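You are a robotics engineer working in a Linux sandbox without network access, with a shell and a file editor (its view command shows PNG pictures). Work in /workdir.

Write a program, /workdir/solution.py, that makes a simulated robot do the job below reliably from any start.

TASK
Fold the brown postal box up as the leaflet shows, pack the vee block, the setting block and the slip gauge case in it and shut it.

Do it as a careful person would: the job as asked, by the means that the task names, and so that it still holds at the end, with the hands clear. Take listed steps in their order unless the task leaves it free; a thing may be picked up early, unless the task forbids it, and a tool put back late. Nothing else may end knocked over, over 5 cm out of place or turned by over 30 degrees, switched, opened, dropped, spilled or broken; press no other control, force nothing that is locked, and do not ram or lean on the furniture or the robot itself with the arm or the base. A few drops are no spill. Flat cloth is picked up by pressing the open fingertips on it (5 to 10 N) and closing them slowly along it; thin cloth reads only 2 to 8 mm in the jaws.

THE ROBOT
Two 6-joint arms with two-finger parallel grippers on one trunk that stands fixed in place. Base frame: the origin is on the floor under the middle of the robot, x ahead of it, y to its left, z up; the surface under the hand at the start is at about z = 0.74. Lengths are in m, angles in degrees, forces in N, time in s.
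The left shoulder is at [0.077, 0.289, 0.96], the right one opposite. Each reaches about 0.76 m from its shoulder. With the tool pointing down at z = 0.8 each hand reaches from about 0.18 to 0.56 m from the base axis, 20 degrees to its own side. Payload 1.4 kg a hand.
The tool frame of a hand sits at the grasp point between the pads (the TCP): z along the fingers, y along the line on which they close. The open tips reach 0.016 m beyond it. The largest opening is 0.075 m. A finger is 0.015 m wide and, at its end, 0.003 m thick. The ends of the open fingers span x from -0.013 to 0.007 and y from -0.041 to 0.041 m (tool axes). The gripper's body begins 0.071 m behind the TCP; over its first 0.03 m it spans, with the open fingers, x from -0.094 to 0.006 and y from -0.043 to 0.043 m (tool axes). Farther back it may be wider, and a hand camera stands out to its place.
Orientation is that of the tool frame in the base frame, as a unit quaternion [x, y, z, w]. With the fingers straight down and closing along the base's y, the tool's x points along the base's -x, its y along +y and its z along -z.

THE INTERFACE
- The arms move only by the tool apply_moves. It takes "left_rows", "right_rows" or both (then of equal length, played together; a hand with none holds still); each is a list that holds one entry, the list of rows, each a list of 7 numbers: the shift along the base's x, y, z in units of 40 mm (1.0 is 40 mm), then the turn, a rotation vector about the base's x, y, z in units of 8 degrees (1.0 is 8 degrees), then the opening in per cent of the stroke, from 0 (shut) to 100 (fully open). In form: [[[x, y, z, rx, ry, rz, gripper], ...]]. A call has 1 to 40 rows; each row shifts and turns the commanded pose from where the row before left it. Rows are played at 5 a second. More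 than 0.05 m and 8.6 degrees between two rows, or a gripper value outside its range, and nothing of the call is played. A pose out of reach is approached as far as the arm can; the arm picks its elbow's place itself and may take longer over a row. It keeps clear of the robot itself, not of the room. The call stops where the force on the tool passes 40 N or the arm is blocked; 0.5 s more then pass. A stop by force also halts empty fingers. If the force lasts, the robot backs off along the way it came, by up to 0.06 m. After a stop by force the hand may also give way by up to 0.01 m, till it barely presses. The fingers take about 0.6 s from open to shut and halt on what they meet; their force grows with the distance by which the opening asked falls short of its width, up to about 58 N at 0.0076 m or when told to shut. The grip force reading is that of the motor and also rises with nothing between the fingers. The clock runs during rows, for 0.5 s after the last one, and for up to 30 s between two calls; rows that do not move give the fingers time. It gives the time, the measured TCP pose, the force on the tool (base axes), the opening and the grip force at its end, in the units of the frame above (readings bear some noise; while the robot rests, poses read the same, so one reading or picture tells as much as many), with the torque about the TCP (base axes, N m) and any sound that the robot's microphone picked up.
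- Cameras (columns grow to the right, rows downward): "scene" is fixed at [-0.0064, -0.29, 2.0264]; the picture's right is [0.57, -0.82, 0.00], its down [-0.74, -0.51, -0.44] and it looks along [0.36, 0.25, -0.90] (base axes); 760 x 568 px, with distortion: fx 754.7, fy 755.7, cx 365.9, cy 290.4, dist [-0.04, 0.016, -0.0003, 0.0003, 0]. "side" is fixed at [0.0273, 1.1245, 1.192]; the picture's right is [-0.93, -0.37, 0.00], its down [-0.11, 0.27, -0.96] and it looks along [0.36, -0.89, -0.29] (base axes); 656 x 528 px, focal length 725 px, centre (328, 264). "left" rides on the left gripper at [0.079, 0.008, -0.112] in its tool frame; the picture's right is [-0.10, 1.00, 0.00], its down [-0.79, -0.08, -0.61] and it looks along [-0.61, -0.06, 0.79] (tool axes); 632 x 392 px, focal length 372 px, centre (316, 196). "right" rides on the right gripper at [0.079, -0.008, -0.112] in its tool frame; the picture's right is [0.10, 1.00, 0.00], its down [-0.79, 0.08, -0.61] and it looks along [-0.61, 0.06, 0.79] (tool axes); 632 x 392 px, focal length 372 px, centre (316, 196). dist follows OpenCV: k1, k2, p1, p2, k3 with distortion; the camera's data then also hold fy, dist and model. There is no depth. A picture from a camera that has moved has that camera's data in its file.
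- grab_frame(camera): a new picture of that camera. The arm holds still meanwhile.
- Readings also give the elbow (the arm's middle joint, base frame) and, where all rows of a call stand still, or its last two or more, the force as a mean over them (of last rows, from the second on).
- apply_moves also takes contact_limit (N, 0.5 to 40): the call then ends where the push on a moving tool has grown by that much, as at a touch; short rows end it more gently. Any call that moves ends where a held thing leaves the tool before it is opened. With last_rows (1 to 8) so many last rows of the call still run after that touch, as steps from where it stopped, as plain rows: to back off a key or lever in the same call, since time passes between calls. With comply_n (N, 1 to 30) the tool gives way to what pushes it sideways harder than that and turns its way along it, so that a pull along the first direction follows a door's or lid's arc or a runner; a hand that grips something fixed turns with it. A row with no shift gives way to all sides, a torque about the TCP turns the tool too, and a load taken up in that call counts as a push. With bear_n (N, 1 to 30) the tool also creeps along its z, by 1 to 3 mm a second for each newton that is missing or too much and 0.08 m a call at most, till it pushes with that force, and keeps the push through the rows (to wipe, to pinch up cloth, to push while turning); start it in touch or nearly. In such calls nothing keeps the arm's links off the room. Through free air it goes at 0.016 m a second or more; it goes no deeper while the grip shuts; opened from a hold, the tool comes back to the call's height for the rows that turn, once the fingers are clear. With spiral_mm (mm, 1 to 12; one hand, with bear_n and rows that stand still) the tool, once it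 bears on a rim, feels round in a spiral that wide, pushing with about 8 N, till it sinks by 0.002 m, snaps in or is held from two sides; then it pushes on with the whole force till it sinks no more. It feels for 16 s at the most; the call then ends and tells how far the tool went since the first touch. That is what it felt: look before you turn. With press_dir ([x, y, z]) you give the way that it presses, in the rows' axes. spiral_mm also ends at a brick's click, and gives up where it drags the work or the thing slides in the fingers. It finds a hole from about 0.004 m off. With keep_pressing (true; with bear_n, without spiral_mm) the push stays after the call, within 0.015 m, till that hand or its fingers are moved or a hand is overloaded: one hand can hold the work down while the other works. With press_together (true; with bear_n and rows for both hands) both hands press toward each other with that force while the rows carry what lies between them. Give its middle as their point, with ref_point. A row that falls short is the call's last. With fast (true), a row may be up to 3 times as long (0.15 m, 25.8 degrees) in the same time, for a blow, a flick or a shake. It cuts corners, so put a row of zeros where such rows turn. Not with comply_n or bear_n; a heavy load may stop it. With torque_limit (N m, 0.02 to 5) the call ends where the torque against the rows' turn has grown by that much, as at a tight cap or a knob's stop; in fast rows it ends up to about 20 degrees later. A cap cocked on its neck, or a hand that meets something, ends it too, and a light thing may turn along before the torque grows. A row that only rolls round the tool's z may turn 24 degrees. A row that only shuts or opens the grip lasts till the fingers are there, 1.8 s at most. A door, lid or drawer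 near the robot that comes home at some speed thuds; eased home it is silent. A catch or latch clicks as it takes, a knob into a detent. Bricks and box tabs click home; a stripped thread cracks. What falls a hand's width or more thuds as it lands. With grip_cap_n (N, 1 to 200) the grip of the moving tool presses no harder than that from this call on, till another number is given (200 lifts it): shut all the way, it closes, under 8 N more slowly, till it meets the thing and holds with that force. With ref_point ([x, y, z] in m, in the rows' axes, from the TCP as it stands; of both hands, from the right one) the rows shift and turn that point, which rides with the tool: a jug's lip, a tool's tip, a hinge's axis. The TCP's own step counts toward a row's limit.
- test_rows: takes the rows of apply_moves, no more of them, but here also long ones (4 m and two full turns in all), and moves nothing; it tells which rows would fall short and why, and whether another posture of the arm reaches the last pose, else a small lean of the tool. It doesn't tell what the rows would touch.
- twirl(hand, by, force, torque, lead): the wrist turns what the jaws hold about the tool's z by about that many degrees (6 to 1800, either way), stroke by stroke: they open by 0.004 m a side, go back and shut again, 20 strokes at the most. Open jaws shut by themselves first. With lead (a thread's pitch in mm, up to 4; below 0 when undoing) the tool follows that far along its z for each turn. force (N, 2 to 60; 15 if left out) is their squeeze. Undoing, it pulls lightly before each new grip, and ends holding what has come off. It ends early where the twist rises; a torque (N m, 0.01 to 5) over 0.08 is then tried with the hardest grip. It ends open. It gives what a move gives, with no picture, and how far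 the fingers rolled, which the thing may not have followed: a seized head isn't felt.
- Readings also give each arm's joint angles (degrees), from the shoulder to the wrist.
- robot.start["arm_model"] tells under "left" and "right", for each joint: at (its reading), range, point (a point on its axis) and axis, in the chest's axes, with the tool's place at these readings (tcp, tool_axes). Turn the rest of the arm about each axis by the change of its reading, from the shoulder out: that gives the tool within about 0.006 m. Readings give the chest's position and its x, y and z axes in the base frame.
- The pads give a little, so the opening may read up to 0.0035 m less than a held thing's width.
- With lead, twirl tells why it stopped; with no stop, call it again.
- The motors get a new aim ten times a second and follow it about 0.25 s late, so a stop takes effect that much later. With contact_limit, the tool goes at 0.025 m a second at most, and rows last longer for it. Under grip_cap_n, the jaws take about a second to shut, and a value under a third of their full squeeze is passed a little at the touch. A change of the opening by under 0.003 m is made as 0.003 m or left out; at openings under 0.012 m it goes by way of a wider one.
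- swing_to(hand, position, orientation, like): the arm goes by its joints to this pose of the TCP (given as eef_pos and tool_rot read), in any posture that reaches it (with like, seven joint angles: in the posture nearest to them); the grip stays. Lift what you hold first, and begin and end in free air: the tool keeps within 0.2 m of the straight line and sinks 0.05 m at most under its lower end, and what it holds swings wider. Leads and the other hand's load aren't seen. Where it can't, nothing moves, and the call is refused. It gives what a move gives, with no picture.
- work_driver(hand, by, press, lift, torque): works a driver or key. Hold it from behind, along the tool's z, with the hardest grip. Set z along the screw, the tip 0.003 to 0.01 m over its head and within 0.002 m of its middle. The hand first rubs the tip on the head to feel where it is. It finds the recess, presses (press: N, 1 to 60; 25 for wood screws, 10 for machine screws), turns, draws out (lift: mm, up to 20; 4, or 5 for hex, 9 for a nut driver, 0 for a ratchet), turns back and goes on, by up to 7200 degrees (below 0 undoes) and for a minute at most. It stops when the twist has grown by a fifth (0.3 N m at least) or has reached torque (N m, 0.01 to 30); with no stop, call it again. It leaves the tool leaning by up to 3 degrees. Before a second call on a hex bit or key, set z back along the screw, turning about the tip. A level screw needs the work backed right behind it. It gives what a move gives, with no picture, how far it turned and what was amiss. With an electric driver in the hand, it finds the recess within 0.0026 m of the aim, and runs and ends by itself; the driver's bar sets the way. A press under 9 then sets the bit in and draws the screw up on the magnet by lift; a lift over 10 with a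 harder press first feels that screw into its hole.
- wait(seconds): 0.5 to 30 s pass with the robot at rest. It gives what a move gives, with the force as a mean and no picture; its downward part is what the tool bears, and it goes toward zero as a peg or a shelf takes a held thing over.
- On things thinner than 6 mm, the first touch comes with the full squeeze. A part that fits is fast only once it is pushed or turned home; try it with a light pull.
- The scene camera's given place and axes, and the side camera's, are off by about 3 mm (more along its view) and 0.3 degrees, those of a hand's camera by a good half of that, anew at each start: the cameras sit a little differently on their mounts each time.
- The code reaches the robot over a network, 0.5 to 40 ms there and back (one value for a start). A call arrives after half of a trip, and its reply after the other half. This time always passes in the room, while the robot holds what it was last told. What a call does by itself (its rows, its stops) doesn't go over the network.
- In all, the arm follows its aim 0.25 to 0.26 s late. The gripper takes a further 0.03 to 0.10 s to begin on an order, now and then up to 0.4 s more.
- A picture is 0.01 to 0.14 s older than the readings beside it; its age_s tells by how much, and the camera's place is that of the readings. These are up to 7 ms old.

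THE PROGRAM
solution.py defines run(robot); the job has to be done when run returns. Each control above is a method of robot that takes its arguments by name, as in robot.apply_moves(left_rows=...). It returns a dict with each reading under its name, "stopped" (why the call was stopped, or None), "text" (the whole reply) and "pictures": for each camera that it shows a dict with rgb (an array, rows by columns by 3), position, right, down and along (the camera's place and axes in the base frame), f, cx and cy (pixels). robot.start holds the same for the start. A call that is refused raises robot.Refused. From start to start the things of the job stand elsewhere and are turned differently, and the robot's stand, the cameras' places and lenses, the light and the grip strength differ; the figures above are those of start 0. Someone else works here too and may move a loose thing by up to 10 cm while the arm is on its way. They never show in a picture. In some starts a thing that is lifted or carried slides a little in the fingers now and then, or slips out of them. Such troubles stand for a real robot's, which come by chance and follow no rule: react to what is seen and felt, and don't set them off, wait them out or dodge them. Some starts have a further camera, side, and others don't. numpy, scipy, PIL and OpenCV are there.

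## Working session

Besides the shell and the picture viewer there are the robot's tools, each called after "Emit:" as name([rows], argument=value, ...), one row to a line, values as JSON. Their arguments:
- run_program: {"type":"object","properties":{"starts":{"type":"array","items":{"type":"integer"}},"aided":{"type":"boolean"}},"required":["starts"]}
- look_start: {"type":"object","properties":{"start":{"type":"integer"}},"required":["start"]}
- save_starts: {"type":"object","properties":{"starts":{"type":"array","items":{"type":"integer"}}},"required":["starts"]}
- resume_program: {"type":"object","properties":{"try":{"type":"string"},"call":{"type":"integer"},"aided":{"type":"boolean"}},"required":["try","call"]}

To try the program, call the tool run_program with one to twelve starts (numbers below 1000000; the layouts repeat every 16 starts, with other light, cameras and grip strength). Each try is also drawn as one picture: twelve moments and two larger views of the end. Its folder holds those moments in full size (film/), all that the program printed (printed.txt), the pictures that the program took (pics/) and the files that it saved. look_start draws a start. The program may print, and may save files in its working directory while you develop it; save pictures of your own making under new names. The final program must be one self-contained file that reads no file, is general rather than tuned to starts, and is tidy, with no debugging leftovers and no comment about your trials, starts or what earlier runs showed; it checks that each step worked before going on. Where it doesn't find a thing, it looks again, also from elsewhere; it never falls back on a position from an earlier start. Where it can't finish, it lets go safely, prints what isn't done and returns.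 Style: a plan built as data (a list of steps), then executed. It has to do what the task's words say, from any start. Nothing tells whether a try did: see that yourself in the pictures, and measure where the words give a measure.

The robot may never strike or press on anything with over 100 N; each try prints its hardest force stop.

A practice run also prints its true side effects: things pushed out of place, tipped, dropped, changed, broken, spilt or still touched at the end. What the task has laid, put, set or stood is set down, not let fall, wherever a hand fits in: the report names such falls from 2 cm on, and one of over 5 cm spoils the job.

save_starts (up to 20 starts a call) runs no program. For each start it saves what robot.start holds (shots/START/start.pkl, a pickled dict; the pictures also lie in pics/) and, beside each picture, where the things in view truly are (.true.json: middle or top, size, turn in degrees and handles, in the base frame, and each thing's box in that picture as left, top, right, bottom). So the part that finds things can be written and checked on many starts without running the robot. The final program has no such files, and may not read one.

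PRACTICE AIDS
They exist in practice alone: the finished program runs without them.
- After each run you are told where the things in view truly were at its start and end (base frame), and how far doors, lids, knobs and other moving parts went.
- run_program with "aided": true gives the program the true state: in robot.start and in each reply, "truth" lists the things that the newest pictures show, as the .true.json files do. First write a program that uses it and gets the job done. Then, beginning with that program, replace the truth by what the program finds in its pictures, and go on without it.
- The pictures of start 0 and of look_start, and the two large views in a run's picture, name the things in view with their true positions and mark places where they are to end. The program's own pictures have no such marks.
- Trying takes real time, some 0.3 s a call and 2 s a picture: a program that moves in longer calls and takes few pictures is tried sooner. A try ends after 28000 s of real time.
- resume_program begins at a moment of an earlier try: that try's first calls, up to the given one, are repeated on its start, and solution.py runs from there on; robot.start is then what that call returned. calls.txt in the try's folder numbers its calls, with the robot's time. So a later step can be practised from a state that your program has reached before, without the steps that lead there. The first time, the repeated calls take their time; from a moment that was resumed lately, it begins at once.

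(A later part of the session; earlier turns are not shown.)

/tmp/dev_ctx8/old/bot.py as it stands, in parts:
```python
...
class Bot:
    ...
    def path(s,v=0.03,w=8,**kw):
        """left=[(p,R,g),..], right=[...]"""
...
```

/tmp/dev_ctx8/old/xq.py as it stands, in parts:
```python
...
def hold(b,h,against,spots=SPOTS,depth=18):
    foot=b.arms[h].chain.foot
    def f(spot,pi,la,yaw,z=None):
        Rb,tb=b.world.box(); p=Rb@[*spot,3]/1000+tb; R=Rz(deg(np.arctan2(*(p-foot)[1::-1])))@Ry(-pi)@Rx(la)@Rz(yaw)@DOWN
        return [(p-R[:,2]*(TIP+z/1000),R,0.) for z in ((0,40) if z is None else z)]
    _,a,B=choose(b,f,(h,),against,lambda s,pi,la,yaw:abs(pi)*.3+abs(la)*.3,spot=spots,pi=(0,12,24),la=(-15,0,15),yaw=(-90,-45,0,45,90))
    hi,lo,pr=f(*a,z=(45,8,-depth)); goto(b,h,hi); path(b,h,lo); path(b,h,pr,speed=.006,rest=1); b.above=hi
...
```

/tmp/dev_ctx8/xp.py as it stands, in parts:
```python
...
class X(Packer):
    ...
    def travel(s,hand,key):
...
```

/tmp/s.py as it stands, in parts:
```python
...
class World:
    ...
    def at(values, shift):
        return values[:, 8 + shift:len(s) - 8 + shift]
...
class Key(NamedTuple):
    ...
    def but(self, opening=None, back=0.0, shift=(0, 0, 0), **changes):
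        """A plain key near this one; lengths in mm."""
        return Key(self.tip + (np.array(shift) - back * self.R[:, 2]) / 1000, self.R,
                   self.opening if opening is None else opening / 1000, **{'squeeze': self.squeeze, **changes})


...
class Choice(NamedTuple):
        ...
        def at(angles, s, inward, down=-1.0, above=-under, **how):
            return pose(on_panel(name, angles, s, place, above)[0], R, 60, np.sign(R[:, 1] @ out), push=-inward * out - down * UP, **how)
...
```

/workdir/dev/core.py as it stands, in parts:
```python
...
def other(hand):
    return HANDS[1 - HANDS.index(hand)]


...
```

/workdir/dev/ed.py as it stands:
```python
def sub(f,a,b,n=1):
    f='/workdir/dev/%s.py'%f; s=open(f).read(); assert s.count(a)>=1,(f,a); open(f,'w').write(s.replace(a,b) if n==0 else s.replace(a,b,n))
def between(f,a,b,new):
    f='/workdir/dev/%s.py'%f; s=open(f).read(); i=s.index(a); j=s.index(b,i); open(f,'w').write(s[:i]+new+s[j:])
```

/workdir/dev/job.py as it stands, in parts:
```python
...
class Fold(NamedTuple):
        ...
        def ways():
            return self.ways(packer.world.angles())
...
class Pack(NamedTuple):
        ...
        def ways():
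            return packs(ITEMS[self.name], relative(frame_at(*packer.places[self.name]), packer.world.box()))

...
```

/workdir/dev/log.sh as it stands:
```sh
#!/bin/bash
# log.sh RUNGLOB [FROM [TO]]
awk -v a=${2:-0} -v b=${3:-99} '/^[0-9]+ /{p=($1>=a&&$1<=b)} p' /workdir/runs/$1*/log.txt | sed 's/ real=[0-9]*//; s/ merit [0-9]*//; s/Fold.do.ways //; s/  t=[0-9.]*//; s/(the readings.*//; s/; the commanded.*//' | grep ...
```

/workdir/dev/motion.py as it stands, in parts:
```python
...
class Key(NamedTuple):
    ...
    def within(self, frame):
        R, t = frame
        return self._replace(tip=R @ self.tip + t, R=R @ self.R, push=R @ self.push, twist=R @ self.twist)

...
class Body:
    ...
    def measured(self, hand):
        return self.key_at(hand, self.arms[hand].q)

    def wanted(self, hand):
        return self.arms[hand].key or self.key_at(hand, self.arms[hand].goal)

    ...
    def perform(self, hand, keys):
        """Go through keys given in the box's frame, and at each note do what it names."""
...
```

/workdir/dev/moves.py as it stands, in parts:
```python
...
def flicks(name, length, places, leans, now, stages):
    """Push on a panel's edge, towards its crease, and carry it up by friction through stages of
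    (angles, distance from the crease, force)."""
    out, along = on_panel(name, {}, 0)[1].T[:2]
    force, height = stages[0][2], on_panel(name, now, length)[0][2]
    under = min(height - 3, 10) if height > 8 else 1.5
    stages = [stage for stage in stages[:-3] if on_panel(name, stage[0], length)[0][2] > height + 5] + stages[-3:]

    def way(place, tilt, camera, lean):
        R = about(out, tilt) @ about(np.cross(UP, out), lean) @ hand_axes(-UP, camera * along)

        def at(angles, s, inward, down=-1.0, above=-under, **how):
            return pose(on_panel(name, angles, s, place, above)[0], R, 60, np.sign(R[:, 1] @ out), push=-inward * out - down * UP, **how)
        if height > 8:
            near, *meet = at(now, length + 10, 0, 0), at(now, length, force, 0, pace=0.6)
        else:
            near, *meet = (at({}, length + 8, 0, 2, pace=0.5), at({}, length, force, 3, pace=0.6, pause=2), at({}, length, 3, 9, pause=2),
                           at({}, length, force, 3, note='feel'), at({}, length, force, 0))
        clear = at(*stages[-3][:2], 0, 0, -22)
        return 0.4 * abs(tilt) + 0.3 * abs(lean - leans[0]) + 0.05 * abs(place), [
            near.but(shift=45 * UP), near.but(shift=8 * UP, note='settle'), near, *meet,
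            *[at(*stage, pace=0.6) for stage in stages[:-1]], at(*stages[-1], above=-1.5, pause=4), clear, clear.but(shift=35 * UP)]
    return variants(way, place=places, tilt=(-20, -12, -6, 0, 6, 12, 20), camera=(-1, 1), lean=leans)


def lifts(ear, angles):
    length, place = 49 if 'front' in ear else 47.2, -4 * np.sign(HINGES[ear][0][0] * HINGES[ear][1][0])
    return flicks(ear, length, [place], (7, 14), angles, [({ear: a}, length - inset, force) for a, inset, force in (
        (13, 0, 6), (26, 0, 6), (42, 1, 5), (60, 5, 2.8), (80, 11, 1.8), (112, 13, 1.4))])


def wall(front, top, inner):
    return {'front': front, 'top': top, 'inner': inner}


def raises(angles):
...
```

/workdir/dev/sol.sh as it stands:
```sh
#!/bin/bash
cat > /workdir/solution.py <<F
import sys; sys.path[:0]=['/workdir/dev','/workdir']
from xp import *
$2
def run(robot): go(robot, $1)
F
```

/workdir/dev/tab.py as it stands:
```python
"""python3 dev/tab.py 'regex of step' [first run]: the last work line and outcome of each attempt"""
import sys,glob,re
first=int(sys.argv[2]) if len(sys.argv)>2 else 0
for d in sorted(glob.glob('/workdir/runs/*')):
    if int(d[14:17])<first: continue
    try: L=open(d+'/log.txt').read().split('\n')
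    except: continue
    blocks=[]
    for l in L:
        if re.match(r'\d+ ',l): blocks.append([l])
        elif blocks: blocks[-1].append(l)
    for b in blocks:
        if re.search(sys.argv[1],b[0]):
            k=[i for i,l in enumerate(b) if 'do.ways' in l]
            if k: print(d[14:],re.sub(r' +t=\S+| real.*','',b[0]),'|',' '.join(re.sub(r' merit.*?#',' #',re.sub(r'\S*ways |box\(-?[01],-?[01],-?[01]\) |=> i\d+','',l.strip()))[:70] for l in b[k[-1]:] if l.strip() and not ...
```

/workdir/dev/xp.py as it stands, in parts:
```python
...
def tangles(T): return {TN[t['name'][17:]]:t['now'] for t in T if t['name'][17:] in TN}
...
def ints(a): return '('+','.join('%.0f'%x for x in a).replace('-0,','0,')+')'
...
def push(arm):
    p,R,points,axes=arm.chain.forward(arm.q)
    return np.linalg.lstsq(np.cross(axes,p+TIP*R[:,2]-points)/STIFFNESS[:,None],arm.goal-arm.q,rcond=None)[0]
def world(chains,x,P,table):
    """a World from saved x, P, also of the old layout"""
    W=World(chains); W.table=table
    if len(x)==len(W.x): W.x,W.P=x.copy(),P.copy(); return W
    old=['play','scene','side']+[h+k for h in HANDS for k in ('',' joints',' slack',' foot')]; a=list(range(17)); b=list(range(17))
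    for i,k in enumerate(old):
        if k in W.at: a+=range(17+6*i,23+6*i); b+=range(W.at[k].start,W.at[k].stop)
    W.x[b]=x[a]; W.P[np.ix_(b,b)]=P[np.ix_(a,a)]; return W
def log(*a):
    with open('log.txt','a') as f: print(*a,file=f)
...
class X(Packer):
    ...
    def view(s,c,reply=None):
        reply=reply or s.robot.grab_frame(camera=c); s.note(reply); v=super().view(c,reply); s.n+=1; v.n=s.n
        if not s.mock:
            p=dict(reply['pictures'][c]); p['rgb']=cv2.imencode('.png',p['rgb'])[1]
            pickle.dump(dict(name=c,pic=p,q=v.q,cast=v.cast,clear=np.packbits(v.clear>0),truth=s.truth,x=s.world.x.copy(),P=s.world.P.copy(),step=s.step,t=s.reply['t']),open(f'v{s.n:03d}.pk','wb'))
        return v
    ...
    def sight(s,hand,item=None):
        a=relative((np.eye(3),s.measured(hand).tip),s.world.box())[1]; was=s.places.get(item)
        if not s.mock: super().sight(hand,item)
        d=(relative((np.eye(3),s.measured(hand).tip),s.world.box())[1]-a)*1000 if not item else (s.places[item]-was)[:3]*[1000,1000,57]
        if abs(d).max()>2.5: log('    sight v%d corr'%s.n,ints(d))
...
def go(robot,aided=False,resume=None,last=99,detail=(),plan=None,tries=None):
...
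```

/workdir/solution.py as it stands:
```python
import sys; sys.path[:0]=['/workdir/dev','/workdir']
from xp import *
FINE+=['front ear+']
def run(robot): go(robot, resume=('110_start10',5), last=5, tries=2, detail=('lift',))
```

```bash
cd /workdir && python3 - <<'E'
import sys; sys.path[:0]=['dev']
from ed import *
sub('moves',"(angles, distance from the crease, force).","(angles, distance from the crease, force inwards, force down).")
sub('moves',"""            near, *meet = at(now, length + 10, 0, 0), at(now, length, force, 0, pace=0.6)
""","""            meet = [at(now, length, 0, 0, pace=0.6), at(now, length, 0.6 * force, 0.25 * force, pace=0.6)]
            near = meet[0].but(shift=12 * out)
""")
between('moves',"    return flicks(ear, length, [place]","\n\n\ndef wall","""    return flicks(ear, length, [place], (7, 14), angles, [({ear: a}, length - inset, *push) for a, inset, *push in (
        (13, 0, 6), (26, 0, 5.5, 1), (42, 1, 4, 2.5), (60, 5, 2.4, 1.5), (80, 11, 1.7, 0), (112, 13, 1.4, 0))])""")
E
python3 dev/tab.py 'lift the|raise the' 100 | cut -c1-130
```

```text
100_start1 1 lift the back ear- call=25 | right room 17 #14 (401,71,135)  be-=65 peak 25
100_start1 5 lift the front ear+ call=100 | left room 14 #12 (399,73,126)  fe+=44 peak 28
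100_start1 14 raise the front call=311 | right room 16 #70 (401,68,23)  fr=45 peak 24 | err tp+5 in-6
100_start1 19 raise the back and the lid call=384 | left room 18 #68 (408,67,23)  bk=39 peak 22
100_start4 1 lift the back ear- call=25 | left room 14 #12 (368,155,-55)  be-=61 peak 25
100_start4 5 lift the front ear+ call=93 | right room 14 #14 (426,64,-54)  fe+=44 peak 24
100_start4 14 raise the front call=228 | right room 16 #46 (405,105,23)  fr=45 peak 21
100_start4 19 raise the back and the lid call=297 | left room 18 #68 (413,107,23)  bk=39 peak 21
100_start5 1 lift the back ear- call=25 | right room 18 #14 (327,164,156)  box(2,0,0) be-=27 peak 24
100_start5 1 lift the back ear- call=39 | right room 18 #14 (326,165,156)  be-=63 peak 24
100_start5 5 lift the front ear+ call=113 | left room 13 #13 (384,70,126)  fe+=63 peak 26
100_start5 14 raise the front call=315 | right room 16 #42 (407,65,15)  fr=45 peak 22 | err tp+7 in-9
100_start5 19 raise the back and the lid call=388 | left room 18 #68 (413,61,15)  bk=39 lid=3 peak 22
100_start6 1 lift the back ear- call=25 | left room 13 #12 (356,159,-47)  box(0,2,0) be-=60 peak 24
100_start6 5 lift the front ear+ call=82 | right room 20 #14 (363,110,-39)  fe+=64 peak 24
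100_start6 14 raise the front call=227 | right room 16 #70 (397,72,23)  fr=45 peak 22
100_start6 19 raise the back and the lid call=297 | left room 18 #68 (405,69,23)  bk=40 peak 21
110_start10 1 lift the back ear- call=25 | left room 15 #12 (400,198,-21)  be-=59 peak 23
110_start10 5 lift the front ear+ call=95 | right room 15 #14 (383,143,-54)  fe+=32 peak 25
110_start10 5 lift the front ear+ call=110 | right room 17 #15 (384,143,-54)  peak 24
110_start10 5 lift the front ear+ call=124 | right room 17 #15 (384,143,-54)  peak 24
110_start10 5 lift the front ear+ call=138 | right room 15 #19 (385,143,-54)  peak 24
110_start10 5 lift the front ear+ call=152 | right room 17 #14 (385,143,-54)  peak 25
110_start10 5 lift the front ear+ call=166 | right room 17 #10 (385,143,-54)  peak 25
110_start10 5 lift the front ear+ call=180 | right room 17 #14 (385,144,-54)  peak 24
110_start10 5 lift the front ear+ call=194 | right room 18 #11 (385,144,-54)  peak 24
110_start11 1 lift the back ear- call=25 | left room 16 #0 (358,67,-75)  box(-1,2,-0) be-=64 peak 25
110_start11 5 lift the front ear+ call=100 | right room 24 #14 (387,23,-55)  fe+=56 peak 24
110_start11 14 raise the front call=243 | right room 16 #46 (403,71,24)  fr=45 peak 24
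110_start11 19 raise the back and the lid call=313 | left room 16 #68 (409,69,24)  bk=39 lid=3 peak 23
110_start15 1 lift the back ear- call=25 | left room 16 #12 (399,66,-48)  be-=60 peak 25
110_start15 5 lift the front ear+ call=85 | right room 7 #14 (402,64,-47)  fe+=64 peak 26
110_start15 14 raise the front call=209 | right room 16 #46 (407,71,23)  fr=45 peak 26
110_start15 19 raise the back and the lid call=281 | left room 16 #68 (416,69,24)  bk=39 lid=2 peak 21
110_start2 1 lift the back ear- call=25 | right room 23 #14 (403,110,142)  be-=27 peak 24
110_start2 1 lift the back ear- call=51 | right room 23 #14 (404,110,142)  be-=62 peak 24
110_start2 5 lift the front ear+ call=109 | left room 14 #12 (386,127,128)  fe+=63 peak 27
110_start2 14 raise the front call=242 | right room 15 #70 (403,70,23)  fr=45 peak 23
110_start8 1 lift the back ear- call=25 | left room 17 #16 (399,189,11)  peak 24 | err be-+5
110_start8 1 lift the back ear- call=40 | left room 16 #16 (400,190,11)  peak 25
110_start8 1 lift the back ear- call=54 | left room 18 #20 (400,190,11)  peak 25 | err be-+5
110_start8 1 lift the back ear- call=68 | left room 18 #20 (400,190,11)  peak 25 | err be-+5
110_start8 1 lift the back ear- call=82 | left room 16 #16 (400,190,11)  be-=62 peak 25
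110_start8 5 lift the front ear+ call=177 | right room 18 #14 (359,91,-39)  fe+=65 peak 23
110_start8 14 raise the front call=309 | right room 16 #46 (409,71,23)  fr=45 peak 25
110_start8 19 raise the back and the lid call=380 | left room 16 #68 (415,72,24)  box(2,0,0) bk=39 peak 22
110_start9 1 lift the back ear- call=25 | left room 20 #12 (396,140,-29)  be-=45 peak 25
110_start9 1 lift the back ear- call=51 | left room 20 #12 (396,141,-29)  be-=62 peak 26
110_start9 5 lift the front ear+ call=109 | right room 16 #14 (407,105,-53)  fe+=64 peak 25
110_start9 14 raise the front call=242 | right room 16 #74 (401,154,15)  fr=45 peak 23
110_start9 19 raise the back and the lid call=312 | left room 18 #64 (404,157,15)  bk=39 peak 20
114_start10 5 lift the front ear+ call=95 | right room 15 #14 (383,143,-54)  fe+=32 peak 25
114_start10 5 lift the front ear+ call=126 | right room 17 #15 (384,143,-54)  peak 24
```

Emit:
resume_program(try="110_start10", call=95, aided=true)

```text
start 10: the program ran to its end; ended at 224 s after 31 calls; force stops 0; side effects: none; picture: runs/115_start10/film.png
truly, at the start (base frame, m): brown postal box middle [0.454, 0.24, 0.741], turned -18.0 degrees; vee block middle [0.722, 0.026, 0.752], turned 140.0 degrees; brown postal box inside top [0.455, 0.242, 0.743], turned -18.0 degrees; setting block middle [0.466, -0.09, 0.75], turned 66.0 degrees; slip gauge case middle [0.558, 0.012, 0.751], turned 5.0 degrees; brown postal box left front ear middle [0.33, 0.184, 0.741], turned to 0.0 degrees (shut 90.0, open 0.0); brown postal box left side middle [0.358, 0.271, 0.741], turned to 0.0 degrees (shut 90.0, open 0.0); brown postal box front wall middle [0.426, 0.154, 0.741], turned to -0.0 degrees (shut 90.0,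 open 0.0); brown postal box wall top middle [0.419, 0.132, 0.741], turned to 0.0 degrees (shut 90.0, open 0.0); brown postal box left back ear middle [0.387, 0.357, 0.741], turned to 0.0 degrees (shut 90.0, open 0.0); brown postal box inner wall middle [0.412, 0.112, 0.741], turned to 0.0 degrees (shut 90.0, open 0.0); brown postal box back wall middle [0.482, 0.326, 0.741], turned to -0.0 degrees (shut 90.0, open 0.0); brown postal box right front ear middle [0.521, 0.122, 0.741], turned to 0.0 degrees (shut 90.0, open 0.0); brown postal box right side middle [0.55, 0.209, 0.741], turned to 0.0 degrees (shut 90.0, open 0.0); brown postal box left lid wing middle [0.423, 0.438, 0.741], turned to 0.0 degrees (shut 90.0, open 0.0); brown postal box lid middle [0.509, 0.408, 0.741], turned to 0.0 degrees (shut 90.0, open 0.0)
truly, at the end (base frame, m): brown postal box middle [0.389, 0.135, 0.742], turned -53.0 degrees; vee block middle [0.722, 0.026, 0.752], turned 140.0 degrees; brown postal box inside top [0.39, 0.136, 0.743], turned -53.0 degrees; setting block middle [0.466, -0.09, 0.75], turned 66.0 degrees; slip gauge case middle [0.558, 0.012, 0.751], turned 5.0 degrees; brown postal box left back ear middle [0.409, 0.259, 0.76], turned to -12.5 degrees (shut 90.0, open 0.0); brown postal box left side middle [0.34, 0.201, 0.761], turned to 88.1 degrees (shut 90.0, open 0.0); brown postal box left lid wing middle [0.478, 0.315, 0.742], turned to 0.0 degrees (shut 90.0, open 0.0); brown postal box left front ear middle [0.262, 0.16, 0.76], turned to -34.0 degrees (shut 90.0, open 0.0); brown postal box back wall middle [0.462, 0.19, 0.742], turned to -0.0 degrees (shut 90.0, open 0.0); brown postal box lid middle [0.531, 0.241, 0.742], turned to 0.1 degrees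 (shut 90.0, open 0.0); brown postal box lid flap middle [0.596, 0.289, 0.742], turned to 0.0 degrees (shut 90.0, open 0.0); brown postal box front wall middle [0.316, 0.081, 0.742], turned to 0.1 degrees (shut 90.0, open 0.0); brown postal box right front ear middle [0.385, 0.007, 0.762], turned to 60.0 degrees (shut 90.0, open 0.0); brown postal box wall top middle [0.298, 0.068, 0.742], turned to -0.0 degrees (shut 90.0, open 0.0); brown postal box inner wall middle [0.281, 0.055, 0.742], turned to -0.0 degrees (shut 90.0, open 0.0)
truly, parts that move: brown postal box left front ear turns from 90 (shut) to 0 (open) degrees: 0 at the start, -34 to 0 on the way, -34 at the end; brown postal box left side turns from 90 (shut) to 0 (open) degrees: 0 at the start, 0 to 88.1 on the way, 88.1 at the end; brown postal box front wall turns from 90 (shut) to 0 (open) degrees: -0 at the start, -0 to 0.1 on the way, 0.1 at the end; brown postal box wall top turns from 90 (shut) to 0 (open) degrees: 0 at the start, 0 to 0 on the way, -0 at the end; brown postal box left back ear turns from 90 (shut) to 0 (open) degrees: 0 at the start, -12.5 to 0 on the way, -12.5 at the end; brown postal box inner wall turns from 90 (shut) to 0 (open) degrees: 0 at the start, 0 to 0 on the way, -0 at the end; brown postal box back wall turns from 90 (shut) to 0 (open) degrees: -0 at the start, -0 to -0 on the way, -0 at the end; brown postal box right front ear turns from 90 (shut) to 0 (open) degrees: 0 at the start, 0 to 115.9 on the way, 60 at the end
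left: []
```

```bash
cd /workdir && dev/log.sh $(ls runs | tail -1) | sed 's/ box([^)]*)//'; dev/sol.sh "resume=('110_start8',1), last=1, tries=1, detail=('lift',)" "FINE+=['back ear-']"
```

```text
5 lift the front ear+ call=95
  right room 15 (joints 17) #14 (383,143,-54)
   (60,95,7) l d(-1,-3,-1) F(0,0,0) g0 s-=88 fe-=-34 be-=-12 0.1
   (60,95,3) l d(-2,-3,-5) F(0,0,-18) g0 R(0,0,22)  0.1
    sight v41 corr (3,7,2)
   (97,-95,49) r d(1,-3,-5) F(0,-1,2) g60  0.1
   (97,-95,12) r d(-1,-3,-1) F(0,0,0) g60  0.1
   (97,-95,4) r d(1,-7,-5) F(0,0,-0) g60  0.1
   (97,-87,4) r d(8,0,-3) F(-1,6,-2) g60  -0.0
   (97,-87,4) r d(3,-3,-6) F(0,3,-6) g60  -0.0
   (97,-87,4) r d(7,1,-1) F(-1,6,-3) g60  0.1
   (97,-87,4) r d(7,1,0) F(-1,6,-0) g60  1.1
   (97,-86,15) r d(7,1,-0) F(-1,6,1) g60  13.2
   (97,-82,25) r d(7,1,-2) F(-1,6,-0) g60  25.1
   (97,-74,36) r d(6,-2,-6) F(0,3,-0) g60  38.6
   (97,-61,43) r d(4,4,2) F(-1,2,-2) g60  65.8
   (97,-46,42) r d(3,13,8) F(-1,1,-1) g60  93.0
   (97,-25,39) r d(4,14,6) F(0,0,-1) g60  115.9
   (97,-79,32) r d(-1,-4,-5) F(0,0,2) g60  60.0
   (97,-79,67) r d(-1,0,-1) F(0,0,1) g60  60.0
   (60,95,7) l d(0,-4,1) F(0,0,-0) g0  60.0
   (60,95,53) l d(2,-2,-3) F(0,0,1) g0  60.0
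    => i42 fe+=60 peak 24
LEFT [] t=224
```

Emit:
resume_program(try="110_start8", call=25, aided=true)

```text
start 8: the program ran to its end; ended at 71 s after 31 calls; force stops 0; side effects: none; picture: runs/116_start8/film.png
truly, at the start (base frame, m): brown postal box middle [0.4, 0.185, 0.741], turned 11.0 degrees; vee block middle [0.441, -0.069, 0.752], turned -178.0 degrees; brown postal box inside top [0.4, 0.187, 0.743], turned 11.0 degrees; setting block middle [0.628, 0.003, 0.75], turned -154.0 degrees; slip gauge case middle [0.62, 0.161, 0.751], turned 163.0 degrees; brown postal box left side middle [0.301, 0.166, 0.741], turned to 0.0 degrees (shut 90.0, open 0.0); brown postal box left back ear middle [0.284, 0.255, 0.741], turned to 0.0 degrees (shut 90.0, open 0.0); brown postal box back wall middle [0.383, 0.274, 0.741], turned to -0.0 degrees (shut 90.0, open 0.0); brown postal box left front ear middle [0.318, 0.076, 0.741], turned to 0.0 degrees (shut 90.0, open 0.0); brown postal box front wall middle [0.417, 0.096, 0.741], turned to -0.0 degrees (shut 90.0, open 0.0); brown postal box left lid wing middle [0.277, 0.344, 0.741], turned to 0.0 degrees (shut 90.0, open 0.0); brown postal box lid middle [0.367, 0.358, 0.741], turned to 0.0 degrees (shut 90.0, open 0.0); brown postal box wall top middle [0.421, 0.074, 0.741], turned to 0.0 degrees (shut 90.0, open 0.0); brown postal box right side middle [0.499, 0.204, 0.741], turned to 0.0 degrees (shut 90.0, open 0.0); brown postal box inner wall middle [0.425, 0.052, 0.741], turned to 0.0 degrees (shut 90.0, open 0.0); brown postal box right back ear middle [0.482, 0.292, 0.741], turned to 0.0 degrees (shut 90.0, open 0.0)
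truly, at the end (base frame, m): brown postal box middle [0.4, 0.185, 0.742], turned 11.0 degrees; vee block middle [0.441, -0.069, 0.752], turned -178.0 degrees; brown postal box inside top [0.4, 0.187, 0.743], turned 11.0 degrees; setting block middle [0.628, 0.003, 0.75], turned -154.0 degrees; slip gauge case middle [0.62, 0.161, 0.751], turned 163.0 degrees; brown postal box left lid wing middle [0.277, 0.344, 0.742], turned to -0.0 degrees (shut 90.0, open 0.0); brown postal box lid flap middle [0.352, 0.438, 0.742], turned to 0.0 degrees (shut 90.0, open 0.0); brown postal box lid middle [0.367, 0.358, 0.742], turned to 0.1 degrees (shut 90.0, open 0.0); brown postal box left back ear middle [0.287, 0.242, 0.761], turned to 66.0 degrees (shut 90.0, open 0.0); brown postal box back wall middle [0.383, 0.274, 0.742], turned to -0.1 degrees (shut 90.0, open 0.0); brown postal box right lid wing middle [0.456, 0.378, 0.742], turned to -0.0 degrees (shut 90.0, open 0.0); brown postal box right back ear middle [0.482, 0.292, 0.742], turned to -0.0 degrees (shut 90.0, open 0.0); box leaflet middle [0.582, 0.471, 0.873], turned -46.0 degrees; brown postal box left side middle [0.301, 0.166, 0.742], turned to -0.0 degrees (shut 90.0, open 0.0); brown postal box right side middle [0.499, 0.204, 0.742], turned to -0.0 degrees (shut 90.0, open 0.0); brown postal box front wall middle [0.417, 0.096, 0.742], turned to 0.0 degrees (shut 90.0, open 0.0)
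truly, parts that move: brown postal box left side turns from 90 (shut) to 0 (open) degrees: 0 at the start, -0.1 to 0 on the way, -0 at the end; brown postal box left back ear turns from 90 (shut) to 0 (open) degrees: 0 at the start, -0.1 to 128.4 on the way, 66 at the end; brown postal box back wall turns from 90 (shut) to 0 (open) degrees: -0 at the start, -0.1 to -0 on the way, -0.1 at the end; brown postal box left front ear turns from 90 (shut) to 0 (open) degrees: 0 at the start, 0 to 0 on the way, 0 at the end; brown postal box front wall turns from 90 (shut) to 0 (open) degrees: -0 at the start, -0 to -0 on the way, 0 at the end; brown postal box left lid wing turns from 90 (shut) to 0 (open) degrees: 0 at the start, 0 to 0 on the way, -0 at the end; brown postal box lid turns from 90 (shut) to 0 (open) degrees: 0 at the start, 0 to 0.1 on the way, 0.1 at the end; brown postal box wall top turns from 90 (shut) to 0 (open) degrees: 0 at the start, 0 to 0 on the way, -0 at the end
left: []
```

```bash
cd /workdir && dev/log.sh $(ls runs | tail -1)
```

```text
1 lift the back ear- call=25
  left room 17 (chest 19) #16 (399,189,11)
   (-100,-95,7) r d(-5,0,-4) F(0,0,1) g0 box(0,-4,0)  0.0
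   (-100,-95,3) r d(-4,-2,-5) F(0,0,-19) g0 R(0,0,23) box(0,-4,0)  0.0
   (-97,94,49) l d(-4,1,-2) F(1,0,2) g60 box(0,-3,0)  0.0
   (-97,94,12) l d(-4,2,-0) F(0,0,0) g60 box(0,-3,0)  0.0
   (-97,94,4) l d(-1,2,3) F(0,-1,-5) g60 box(0,-3,0)  0.0
   (-97,86,4) l d(1,-4,2) F(0,-5,-4) g60 box(0,-3,0)  -0.0
   (-97,86,4) l d(1,-2,0) F(0,-3,-9) g60 box(0,-3,0)  -0.1
   (-97,86,4) l d(1,-4,2) F(0,-5,-5) g60 box(0,-3,0)  0.0
   (-97,82,4) l d(1,-1,2) F(0,-6,-2) g60 box(0,-3,0)  0.0
   (-97,81,14) l d(1,-1,1) F(0,-6,-0) g60 box(0,-3,0)  12.4
   (-97,78,24) l d(1,0,-0) F(0,-5,-1) g60 box(0,-3,0)  24.2
   (-97,70,35) l d(1,2,-1) F(0,-4,-2) g60 box(0,-3,0)  39.2
   (-97,57,41) l d(1,6,1) F(0,-4,-4) g60 box(0,-3,0)  56.1
   (-97,42,41) l d(0,9,6) F(-1,-5,-7) g60 box(0,-3,0)  72.3
   (-97,23,37) l d(5,-9,2) F(0,-1,-2) g60 box(0,-3,0)  128.4
   (-97,75,31) l d(-1,1,-0) F(0,0,0) g60 box(0,-3,0)  66.0
   (-97,75,66) l d(3,0,1) F(0,0,-1) g60 box(0,-3,0)  66.0
   (-100,-95,7) r d(-4,1,-3) F(0,0,1) g0 box(0,-4,0)  66.0
   (-100,-95,53) r d(-2,3,-1) F(0,-1,1) g0 box(0,-4,0)  66.0
    => i16 box(1,1,0) be-=66 peak 24
LEFT [] t=71
```

```bash
cd /workdir && cat > solution.py <<'E'
import sys; sys.path[:0]=['/workdir/dev','/workdir']
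from xp import *
ear='back ear-'
def work(s,ways,choice,item=None,outcome=None):
    hand,idle=choice.hand,other(choice.hand)
    s.travel(idle, choice.hold[0].within(s.world.box())); s.perform(idle, choice.hold[1:])
    s.travel(hand, ways()[choice.index][1][0].within(s.world.box())); s.sight(hand)
    place=-4*np.sign(HINGES[ear][0][0]*HINGES[ear][1][0])
    for rep in range(5):
      out=[]
      for force,lean in ((6,7),(8.5,7),(6,14),(8.5,14)):
        K=flicks(ear,47.2,[place],(lean,lean),{},[({ear:13},47.2,force)]*3)[choice.index][1]
        s.perform(hand,K[:9]); s.view('scene'); Rb=s.world.box()[0]
        out.append('%3.0f %s F%s'%(tangles(s.truth)[ear],ints(Rb.T@(s.measured(hand).tip-s.wanted(hand).tip)*1000),ints(Rb.T@push(s.arms[hand]))))
        s.perform(hand,[K[8].but(shift=(0,14,2)),K[0]])
      log(*out,sep=' | ')
    raise SystemError
X.work=work
def run(robot):
    try: go(robot,resume=('110_start8',1), last=1, tries=1)
    except SystemError: pass
E
```

```text
(no output)
```

Emit:
resume_program(try="110_start8", call=25, aided=true)

```text
start 8: the program crashed; ended at 84 s after 34 calls; force stops 0; side effects: post box left front ear is still touched; picture: runs/117_start8/film.png
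truly, at the start (base frame, m): brown postal box middle [0.4, 0.185, 0.741], turned 11.0 degrees; vee block middle [0.441, -0.069, 0.752], turned -178.0 degrees; brown postal box inside top [0.4, 0.187, 0.743], turned 11.0 degrees; setting block middle [0.628, 0.003, 0.75], turned -154.0 degrees; slip gauge case middle [0.62, 0.161, 0.751], turned 163.0 degrees; brown postal box left side middle [0.301, 0.166, 0.741], turned to 0.0 degrees (shut 90.0, open 0.0); brown postal box left back ear middle [0.284, 0.255, 0.741], turned to 0.0 degrees (shut 90.0, open 0.0); brown postal box back wall middle [0.383, 0.274, 0.741], turned to -0.0 degrees (shut 90.0, open 0.0); brown postal box left front ear middle [0.318, 0.076, 0.741], turned to 0.0 degrees (shut 90.0, open 0.0); brown postal box front wall middle [0.417, 0.096, 0.741], turned to -0.0 degrees (shut 90.0, open 0.0); brown postal box left lid wing middle [0.277, 0.344, 0.741], turned to 0.0 degrees (shut 90.0, open 0.0); brown postal box lid middle [0.367, 0.358, 0.741], turned to 0.0 degrees (shut 90.0, open 0.0); brown postal box wall top middle [0.421, 0.074, 0.741], turned to 0.0 degrees (shut 90.0, open 0.0); brown postal box right side middle [0.499, 0.204, 0.741], turned to 0.0 degrees (shut 90.0, open 0.0); brown postal box inner wall middle [0.425, 0.052, 0.741], turned to 0.0 degrees (shut 90.0, open 0.0); brown postal box right back ear middle [0.482, 0.292, 0.741], turned to 0.0 degrees (shut 90.0, open 0.0)
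truly, at the end (base frame, m): brown postal box middle [0.4, 0.185, 0.742], turned 11.0 degrees; vee block middle [0.441, -0.069, 0.752], turned -178.0 degrees; brown postal box inside top [0.4, 0.186, 0.743], turned 11.0 degrees; setting block middle [0.628, 0.003, 0.75], turned -154.0 degrees; slip gauge case middle [0.62, 0.161, 0.751], turned 163.0 degrees; brown postal box left front ear middle [0.318, 0.076, 0.741], turned to 0.0 degrees (shut 90.0, open 0.0); brown postal box left back ear middle [0.285, 0.255, 0.742], turned to -0.1 degrees (shut 90.0, open 0.0); brown postal box left side middle [0.301, 0.166, 0.742], turned to -0.1 degrees (shut 90.0, open 0.0); brown postal box left lid wing middle [0.277, 0.344, 0.742], turned to -0.1 degrees (shut 90.0, open 0.0); brown postal box front wall middle [0.417, 0.096, 0.742], turned to 0.1 degrees (shut 90.0, open 0.0); brown postal box wall top middle [0.421, 0.074, 0.742], turned to -0.0 degrees (shut 90.0, open 0.0); brown postal box inner wall middle [0.425, 0.052, 0.742], turned to -0.0 degrees (shut 90.0, open 0.0); brown postal box back wall middle [0.383, 0.274, 0.742], turned to -0.2 degrees (shut 90.0, open 0.0); brown postal box lid middle [0.367, 0.358, 0.742], turned to 0.2 degrees (shut 90.0, open 0.0); brown postal box lid flap middle [0.352, 0.438, 0.742], turned to 0.0 degrees (shut 90.0, open 0.0); brown postal box right back ear middle [0.482, 0.292, 0.742], turned to -0.0 degrees (shut 90.0, open 0.0)
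truly, parts that move: brown postal box left side turns from 90 (shut) to 0 (open) degrees: 0 at the start, -0.1 to 0 on the way, -0.1 at the end; brown postal box left back ear turns from 90 (shut) to 0 (open) degrees: 0 at the start, -0.2 to 14.1 on the way, -0.1 at the end; brown postal box back wall turns from 90 (shut) to 0 (open) degrees: -0 at the start, -0.2 to -0 on the way, -0.2 at the end; brown postal box left front ear turns from 90 (shut) to 0 (open) degrees: 0 at the start, 0 to 0 on the way, 0 at the end; brown postal box front wall turns from 90 (shut) to 0 (open) degrees: -0 at the start, -0 to 0.1 on the way, 0.1 at the end; brown postal box left lid wing turns from 90 (shut) to 0 (open) degrees: 0 at the start, -0.1 to 0 on the way, -0.1 at the end; brown postal box lid turns from 90 (shut) to 0 (open) degrees: 0 at the start, 0 to 0.2 on the way, 0.2 at the end; brown postal box wall top turns from 90 (shut) to 0 (open) degrees: 0 at the start, 0 to 0 on the way, -0 at the end
Traceback (most recent call last):
  File "solution.py", line 20, in run
    try: go(robot,resume=('110_start8',1), last=1, tries=1)
         ~~^^^^^^^^^^^^^^^^^^^^^^^^^^^^^^^^^^^^^^^^^^^^^^^^
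  File "/workdir/dev/xp.py", line 117, in go
    left=execute(b,plan[b.index:last+1])
  File "/workdir/dev/job.py", line 496, in execute
    attempt(packer, step)
    ~~~~~~~^^^^^^^^^^^^^^
  File "/workdir/dev/xp.py", line 99, in attempt
    _attempt(b,step)
    ~~~~~~~~^^^^^^^^
  File "/workdir/dev/job.py", line 479, in attempt
    step.do(packer)
    ~~~~~~~^^^^^^^^
  File "/workdir/dev/job.py", line 383, in do
    packer.work(ways, choice, outcome=after)
    ~~~~~~~~~~~^^^^^^^^^^^^^^^^^^^^^^^^^^^^^
  File "solution.py", line 16, in work
    log(*out,sep=' | ')
    ~~~^^^^^^^^^^^^^^^^
TypeError: log() got an unexpected keyword argument 'sep'
```

```bash
cd /workdir && dev/log.sh $(ls runs | tail -1)
```

```text
1 lift the back ear- call=25
```

```bash
cd /workdir && sed -i "s/log(\*out,sep=' | ')/log(' | '.join(out))/" solution.py
```

```text
(no output)
```

Emit:
resume_program(try="110_start8", call=25, aided=true)

```text
start 8: the program ran to its end; ended at 252 s after 143 calls; force stops 0; side effects: post box left front ear is still touched; picture: runs/118_start8/film.png
truly, at the start (base frame, m): brown postal box middle [0.4, 0.185, 0.741], turned 11.0 degrees; vee block middle [0.441, -0.069, 0.752], turned -178.0 degrees; brown postal box inside top [0.4, 0.187, 0.743], turned 11.0 degrees; setting block middle [0.628, 0.003, 0.75], turned -154.0 degrees; slip gauge case middle [0.62, 0.161, 0.751], turned 163.0 degrees; brown postal box left side middle [0.301, 0.166, 0.741], turned to 0.0 degrees (shut 90.0, open 0.0); brown postal box left back ear middle [0.284, 0.255, 0.741], turned to 0.0 degrees (shut 90.0, open 0.0); brown postal box back wall middle [0.383, 0.274, 0.741], turned to -0.0 degrees (shut 90.0, open 0.0);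 brown postal box left front ear middle [0.318, 0.076, 0.741], turned to 0.0 degrees (shut 90.0, open 0.0); brown postal box front wall middle [0.417, 0.096, 0.741], turned to -0.0 degrees (shut 90.0, open 0.0); brown postal box left lid wing middle [0.277, 0.344, 0.741], turned to 0.0 degrees (shut 90.0, open 0.0); brown postal box lid middle [0.367, 0.358, 0.741], turned to 0.0 degrees (shut 90.0, open 0.0); brown postal box wall top middle [0.421, 0.074, 0.741], turned to 0.0 degrees (shut 90.0, open 0.0); brown postal box right side middle [0.499, 0.204, 0.741], turned to 0.0 degrees (shut 90.0, open 0.0); brown postal box inner wall middle [0.425, 0.052, 0.741], turned to 0.0 degrees (shut 90.0, open 0.0); brown postal box right back ear middle [0.482, 0.292, 0.741], turned to 0.0 degrees (shut 90.0, open 0.0)
truly, at the end (base frame, m): brown postal box middle [0.401, 0.184, 0.742], turned 10.0 degrees; vee block middle [0.441, -0.069, 0.752], turned -178.0 degrees; brown postal box inside top [0.401, 0.185, 0.743], turned 10.0 degrees; setting block middle [0.628, 0.003, 0.75], turned -154.0 degrees; slip gauge case middle [0.62, 0.161, 0.751], turned 163.0 degrees; brown postal box left front ear middle [0.319, 0.075, 0.741], turned to 0.0 degrees (shut 90.0, open 0.0); brown postal box left back ear middle [0.286, 0.254, 0.742], turned to 0.7 degrees (shut 90.0, open 0.0); brown postal box left side middle [0.302, 0.166, 0.742], turned to -0.1 degrees (shut 90.0, open 0.0); brown postal box left lid wing middle [0.279, 0.343, 0.742], turned to -0.0 degrees (shut 90.0, open 0.0); brown postal box front wall middle [0.417, 0.094, 0.742], turned to 0.1 degrees (shut 90.0, open 0.0); brown postal box wall top middle [0.421, 0.072, 0.742], turned to -0.0 degrees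 (shut 90.0, open 0.0); brown postal box inner wall middle [0.425, 0.051, 0.742], turned to -0.0 degrees (shut 90.0, open 0.0); brown postal box back wall middle [0.385, 0.273, 0.742], turned to -0.1 degrees (shut 90.0, open 0.0); brown postal box lid middle [0.369, 0.357, 0.742], turned to 0.1 degrees (shut 90.0, open 0.0); brown postal box lid flap middle [0.355, 0.437, 0.742], turned to 0.0 degrees (shut 90.0, open 0.0); brown postal box right back ear middle [0.483, 0.29, 0.742], turned to -0.0 degrees (shut 90.0, open 0.0)
truly, parts that move: brown postal box left side turns from 90 (shut) to 0 (open) degrees: 0 at the start, -0.1 to 0 on the way, -0.1 at the end; brown postal box left back ear turns from 90 (shut) to 0 (open) degrees: 0 at the start, -0.2 to 13.6 on the way, 0.7 at the end; brown postal box back wall turns from 90 (shut) to 0 (open) degrees: -0 at the start, -0.2 to -0 on the way, -0.1 at the end; brown postal box left front ear turns from 90 (shut) to 0 (open) degrees: 0 at the start, 0 to 0 on the way, 0 at the end; brown postal box front wall turns from 90 (shut) to 0 (open) degrees: -0 at the start, -0 to 0.1 on the way, 0.1 at the end; brown postal box left lid wing turns from 90 (shut) to 0 (open) degrees: 0 at the start, -0.1 to 0 on the way, -0 at the end; brown postal box lid turns from 90 (shut) to 0 (open) degrees: 0 at the start, 0 to 0.2 on the way, 0.1 at the end; brown postal box wall top turns from 90 (shut) to 0 (open) degrees: 0 at the start, 0 to 0 on the way, -0 at the end
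```

```bash
cd /workdir && cat runs/$(ls runs | tail -1)/log.txt
```

```text
1 lift the back ear-  t=31.4 call=25 real=0
 14 (0,-1,2) F(0,-6,-1) |   1 (8,-36,10) F(0,-1,-1) |  13 (3,-1,2) F(0,-6,-1) |   1 (5,-33,13) F(0,-1,-1)
 13 (1,-1,1) F(0,-6,-0) |  11 (0,-1,1) F(0,-8,-0) |  12 (2,-1,2) F(0,-6,-1) |   1 (4,-32,13) F(0,-2,-2)
  1 (4,-24,7) F(0,-1,-2) |   1 (7,-34,10) F(0,-1,-1) |  13 (2,-1,2) F(0,-6,-1) |   1 (4,-32,11) F(0,-1,-1)
 12 (4,-1,1) F(0,-6,-0) |  13 (4,-1,1) F(0,-8,-1) |   1 (5,-24,8) F(0,-1,-1) |   1 (4,-31,10) F(0,-1,-0)
 14 (2,-1,2) F(0,-6,-1) |   1 (8,-34,8) F(0,-1,-1) |  12 (3,-1,1) F(0,-6,-0) |   1 (5,-30,11) F(0,-2,-1)
```

```bash
cd /workdir && sed -i "s/((6,7),(8.5,7),(6,14),(8.5,14))/((3.5,7),(4.3,7),(5,7),(5,2),(6.5,2))/; s/range(5)/range(8)/; s/'%3.0f %s F%s'%(\(tangles(s.truth)\[ear\]\),.*/'%3.0f %4.1f'%(\1,(Rb.T@push(s.arms[hand]))[1]))/" solution.py; grep append solution.py
```

```text
        out.append('%3.0f %4.1f'%(tangles(s.truth)[ear],(Rb.T@push(s.arms[hand]))[1]))
```

Emit:
resume_program(try="110_start8", call=25, aided=true)

```text
start 8: the program ran to its end; ended at 446 s after 285 calls; force stops 0; side effects: post box left front ear is still touched; picture: runs/119_start8/film.png
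truly, at the start (base frame, m): brown postal box middle [0.4, 0.185, 0.741], turned 11.0 degrees; vee block middle [0.441, -0.069, 0.752], turned -178.0 degrees; brown postal box inside top [0.4, 0.187, 0.743], turned 11.0 degrees; setting block middle [0.628, 0.003, 0.75], turned -154.0 degrees; slip gauge case middle [0.62, 0.161, 0.751], turned 163.0 degrees; brown postal box left side middle [0.301, 0.166, 0.741], turned to 0.0 degrees (shut 90.0, open 0.0); brown postal box left back ear middle [0.284, 0.255, 0.741], turned to 0.0 degrees (shut 90.0, open 0.0); brown postal box back wall middle [0.383, 0.274, 0.741], turned to -0.0 degrees (shut 90.0, open 0.0); brown postal box left front ear middle [0.318, 0.076, 0.741], turned to 0.0 degrees (shut 90.0, open 0.0); brown postal box front wall middle [0.417, 0.096, 0.741], turned to -0.0 degrees (shut 90.0, open 0.0); brown postal box left lid wing middle [0.277, 0.344, 0.741], turned to 0.0 degrees (shut 90.0, open 0.0); brown postal box lid middle [0.367, 0.358, 0.741], turned to 0.0 degrees (shut 90.0, open 0.0); brown postal box wall top middle [0.421, 0.074, 0.741], turned to 0.0 degrees (shut 90.0, open 0.0); brown postal box right side middle [0.499, 0.204, 0.741], turned to 0.0 degrees (shut 90.0, open 0.0); brown postal box inner wall middle [0.425, 0.052, 0.741], turned to 0.0 degrees (shut 90.0, open 0.0); brown postal box right back ear middle [0.482, 0.292, 0.741], turned to 0.0 degrees (shut 90.0, open 0.0)
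truly, at the end (base frame, m): brown postal box middle [0.402, 0.183, 0.742], turned 10.0 degrees; vee block middle [0.441, -0.069, 0.752], turned -178.0 degrees; brown postal box inside top [0.402, 0.184, 0.743], turned 10.0 degrees; setting block middle [0.628, 0.003, 0.75], turned -154.0 degrees; slip gauge case middle [0.62, 0.161, 0.751], turned 163.0 degrees; brown postal box left front ear middle [0.319, 0.076, 0.741], turned to -0.0 degrees (shut 90.0, open 0.0); brown postal box left back ear middle [0.288, 0.255, 0.742], turned to 0.0 degrees (shut 90.0, open 0.0); brown postal box left side middle [0.303, 0.166, 0.741], turned to -0.1 degrees (shut 90.0, open 0.0); brown postal box left lid wing middle [0.282, 0.344, 0.742], turned to -0.0 degrees (shut 90.0, open 0.0); brown postal box front wall middle [0.418, 0.093, 0.742], turned to 0.1 degrees (shut 90.0, open 0.0); brown postal box back wall middle [0.387, 0.272, 0.742], turned to -0.1 degrees (shut 90.0, open 0.0); brown postal box wall top middle [0.421, 0.071, 0.742], turned to -0.0 degrees (shut 90.0, open 0.0); brown postal box inner wall middle [0.425, 0.05, 0.742], turned to -0.0 degrees (shut 90.0, open 0.0); brown postal box lid middle [0.373, 0.357, 0.742], turned to 0.1 degrees (shut 90.0, open 0.0); brown postal box lid flap middle [0.359, 0.436, 0.742], turned to 0.0 degrees (shut 90.0, open 0.0); brown postal box right back ear middle [0.486, 0.288, 0.742], turned to -0.0 degrees (shut 90.0, open 0.0)
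truly, parts that move: brown postal box left side turns from 90 (shut) to 0 (open) degrees: 0 at the start, -0.1 to 0 on the way, -0.1 at the end; brown postal box left back ear turns from 90 (shut) to 0 (open) degrees: 0 at the start, -0.3 to 13.4 on the way, 0 at the end; brown postal box back wall turns from 90 (shut) to 0 (open) degrees: -0 at the start, -0.3 to -0 on the way, -0.1 at the end; brown postal box left front ear turns from 90 (shut) to 0 (open) degrees: 0 at the start, 0 to 0 on the way, -0 at the end; brown postal box front wall turns from 90 (shut) to 0 (open) degrees: -0 at the start, -0 to 0.1 on the way, 0.1 at the end; brown postal box left lid wing turns from 90 (shut) to 0 (open) degrees: 0 at the start, -0.1 to 0 on the way, -0 at the end; brown postal box lid turns from 90 (shut) to 0 (open) degrees: 0 at the start, -0.1 to 0.2 on the way, 0.1 at the end; brown postal box wall top turns from 90 (shut) to 0 (open) degrees: 0 at the start, 0 to 0 on the way, -0 at the end
```

```bash
cd /workdir && cat runs/$(ls runs | tail -1)/log.txt
```

```text
1 lift the back ear-  t=31.4 call=25 real=0
 12 -3.3 |  13 -4.3 |  13 -5.0 |  13 -4.8 |  12 -6.2
  1 -0.5 |  12 -4.1 |  13 -4.9 |  12 -4.6 |  13 -6.1
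  0 -0.3 |  -0 -0.5 |  11 -4.6 |   1 -0.5 |  12 -6.2
 -0 -0.4 |   1 -0.2 |  11 -4.4 |   1 -0.8 |  11 -5.7
 -0 -0.4 |   1 -0.4 |   1 -0.5 |   1 -1.0 |  11 -5.9
 -0 -0.4 |   1 -0.6 |   1 -0.6 |   1 -0.3 |  10 -5.9
 -0 -0.3 |  -0 -0.3 |   1 -0.4 |   1 -0.6 |   7 -5.9
  0 -0.4 |   0 -0.4 |   1 -0.6 |   1 -0.6 |   9 -5.5
```

```bash
cd /workdir && sed -i "s/((3.5,7),(4.3,7),(5,7),(5,2),(6.5,2))/((6.5,-3),(8.5,-3),(6.5,2),(8.5,2),(6.5,7))/; s/range(8)/range(6)/; s/      out=\[\]/      out=[]; s.sight(hand)/" solution.py
```

```text
(no output)
```

Emit:
resume_program(try="110_start8", call=25, aided=true)

```text
start 8: the program ran to its end; ended at 359 s after 220 calls; force stops 0; side effects: post box left front ear is still touched; picture: runs/120_start8/film.png
truly, at the start (base frame, m): brown postal box middle [0.4, 0.185, 0.741], turned 11.0 degrees; vee block middle [0.441, -0.069, 0.752], turned -178.0 degrees; brown postal box inside top [0.4, 0.187, 0.743], turned 11.0 degrees; setting block middle [0.628, 0.003, 0.75], turned -154.0 degrees; slip gauge case middle [0.62, 0.161, 0.751], turned 163.0 degrees; brown postal box left side middle [0.301, 0.166, 0.741], turned to 0.0 degrees (shut 90.0, open 0.0); brown postal box left back ear middle [0.284, 0.255, 0.741], turned to 0.0 degrees (shut 90.0, open 0.0); brown postal box back wall middle [0.383, 0.274, 0.741], turned to -0.0 degrees (shut 90.0, open 0.0); brown postal box left front ear middle [0.318, 0.076, 0.741], turned to 0.0 degrees (shut 90.0, open 0.0); brown postal box front wall middle [0.417, 0.096, 0.741], turned to -0.0 degrees (shut 90.0, open 0.0); brown postal box left lid wing middle [0.277, 0.344, 0.741], turned to 0.0 degrees (shut 90.0, open 0.0); brown postal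 box lid middle [0.367, 0.358, 0.741], turned to 0.0 degrees (shut 90.0, open 0.0); brown postal box wall top middle [0.421, 0.074, 0.741], turned to 0.0 degrees (shut 90.0, open 0.0); brown postal box right side middle [0.499, 0.204, 0.741], turned to 0.0 degrees (shut 90.0, open 0.0); brown postal box inner wall middle [0.425, 0.052, 0.741], turned to 0.0 degrees (shut 90.0, open 0.0); brown postal box right back ear middle [0.482, 0.292, 0.741], turned to 0.0 degrees (shut 90.0, open 0.0)
truly, at the end (base frame, m): brown postal box middle [0.401, 0.183, 0.742], turned 10.0 degrees; vee block middle [0.441, -0.069, 0.752], turned -178.0 degrees; brown postal box inside top [0.401, 0.185, 0.743], turned 10.0 degrees; setting block middle [0.628, 0.003, 0.75], turned -154.0 degrees; slip gauge case middle [0.62, 0.161, 0.751], turned 163.0 degrees; brown postal box left front ear middle [0.319, 0.075, 0.741], turned to 0.0 degrees (shut 90.0, open 0.0); brown postal box left back ear middle [0.287, 0.254, 0.742], turned to 2.3 degrees (shut 90.0, open 0.0); brown postal box left side middle [0.302, 0.165, 0.742], turned to -0.1 degrees (shut 90.0, open 0.0); brown postal box left lid wing middle [0.28, 0.343, 0.742], turned to -0.1 degrees (shut 90.0, open 0.0); brown postal box front wall middle [0.417, 0.094, 0.742], turned to 0.0 degrees (shut 90.0, open 0.0); brown postal box wall top middle [0.421, 0.072, 0.742], turned to -0.0 degrees (shut 90.0, open 0.0); brown postal box back wall middle [0.385, 0.273, 0.742], turned to -0.1 degrees (shut 90.0, open 0.0); brown postal box inner wall middle [0.425, 0.05, 0.742], turned to -0.0 degrees (shut 90.0, open 0.0); brown postal box lid middle [0.37, 0.357, 0.742], turned to 0.2 degrees (shut 90.0, open 0.0); brown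 postal box lid flap middle [0.356, 0.437, 0.742], turned to 0.0 degrees (shut 90.0, open 0.0); brown postal box right back ear middle [0.484, 0.29, 0.742], turned to 0.0 degrees (shut 90.0, open 0.0)
truly, parts that move: brown postal box left side turns from 90 (shut) to 0 (open) degrees: 0 at the start, -0.1 to 0 on the way, -0.1 at the end; brown postal box left back ear turns from 90 (shut) to 0 (open) degrees: 0 at the start, -0.1 to 15.7 on the way, 2.3 at the end; brown postal box back wall turns from 90 (shut) to 0 (open) degrees: -0 at the start, -0.2 to -0 on the way, -0.1 at the end; brown postal box left front ear turns from 90 (shut) to 0 (open) degrees: 0 at the start, 0 to 0 on the way, 0 at the end; brown postal box front wall turns from 90 (shut) to 0 (open) degrees: -0 at the start, -0 to 0.1 on the way, 0 at the end; brown postal box left lid wing turns from 90 (shut) to 0 (open) degrees: 0 at the start, -0.1 to 0 on the way, -0.1 at the end; brown postal box lid turns from 90 (shut) to 0 (open) degrees: 0 at the start, 0 to 0.2 on the way, 0.2 at the end; brown postal box wall top turns from 90 (shut) to 0 (open) degrees: 0 at the start, 0 to 0 on the way, -0 at the end
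```

```bash
cd /workdir && cat runs/$(ls runs | tail -1)/log.txt; sed -i "s/ear='back ear-'/ear='front ear+'/; s/47.2/49/g; s/(0,14,2)/(0,-14,2)/; s/('110_start8',1), last=1/('110_start10',5), last=5/" solution.py
```

```text
1 lift the back ear-  t=31.4 call=25 real=0
 -0 -0.3 |  -0 -0.2 |  14 -6.3 |  16 -8.5 |  12 -6.5
 -0 -0.2 |  -0 -0.2 |  14 -6.4 |  15 -8.2 |  12 -6.4
  0 -0.1 |   0 -0.3 |  13 -6.1 |  13 -8.5 |  14 -6.6
  1 -0.0 |   1 -0.4 |  13 -6.5 |   3 -1.0 |   3 -1.0
  1 -0.0 |   1 -0.2 |  12 -5.9 |  13 -8.0 |  12 -6.3
  1 -0.3 |   1 -0.3 |  10 -5.8 |  14 -7.9 |  11 -5.8
```

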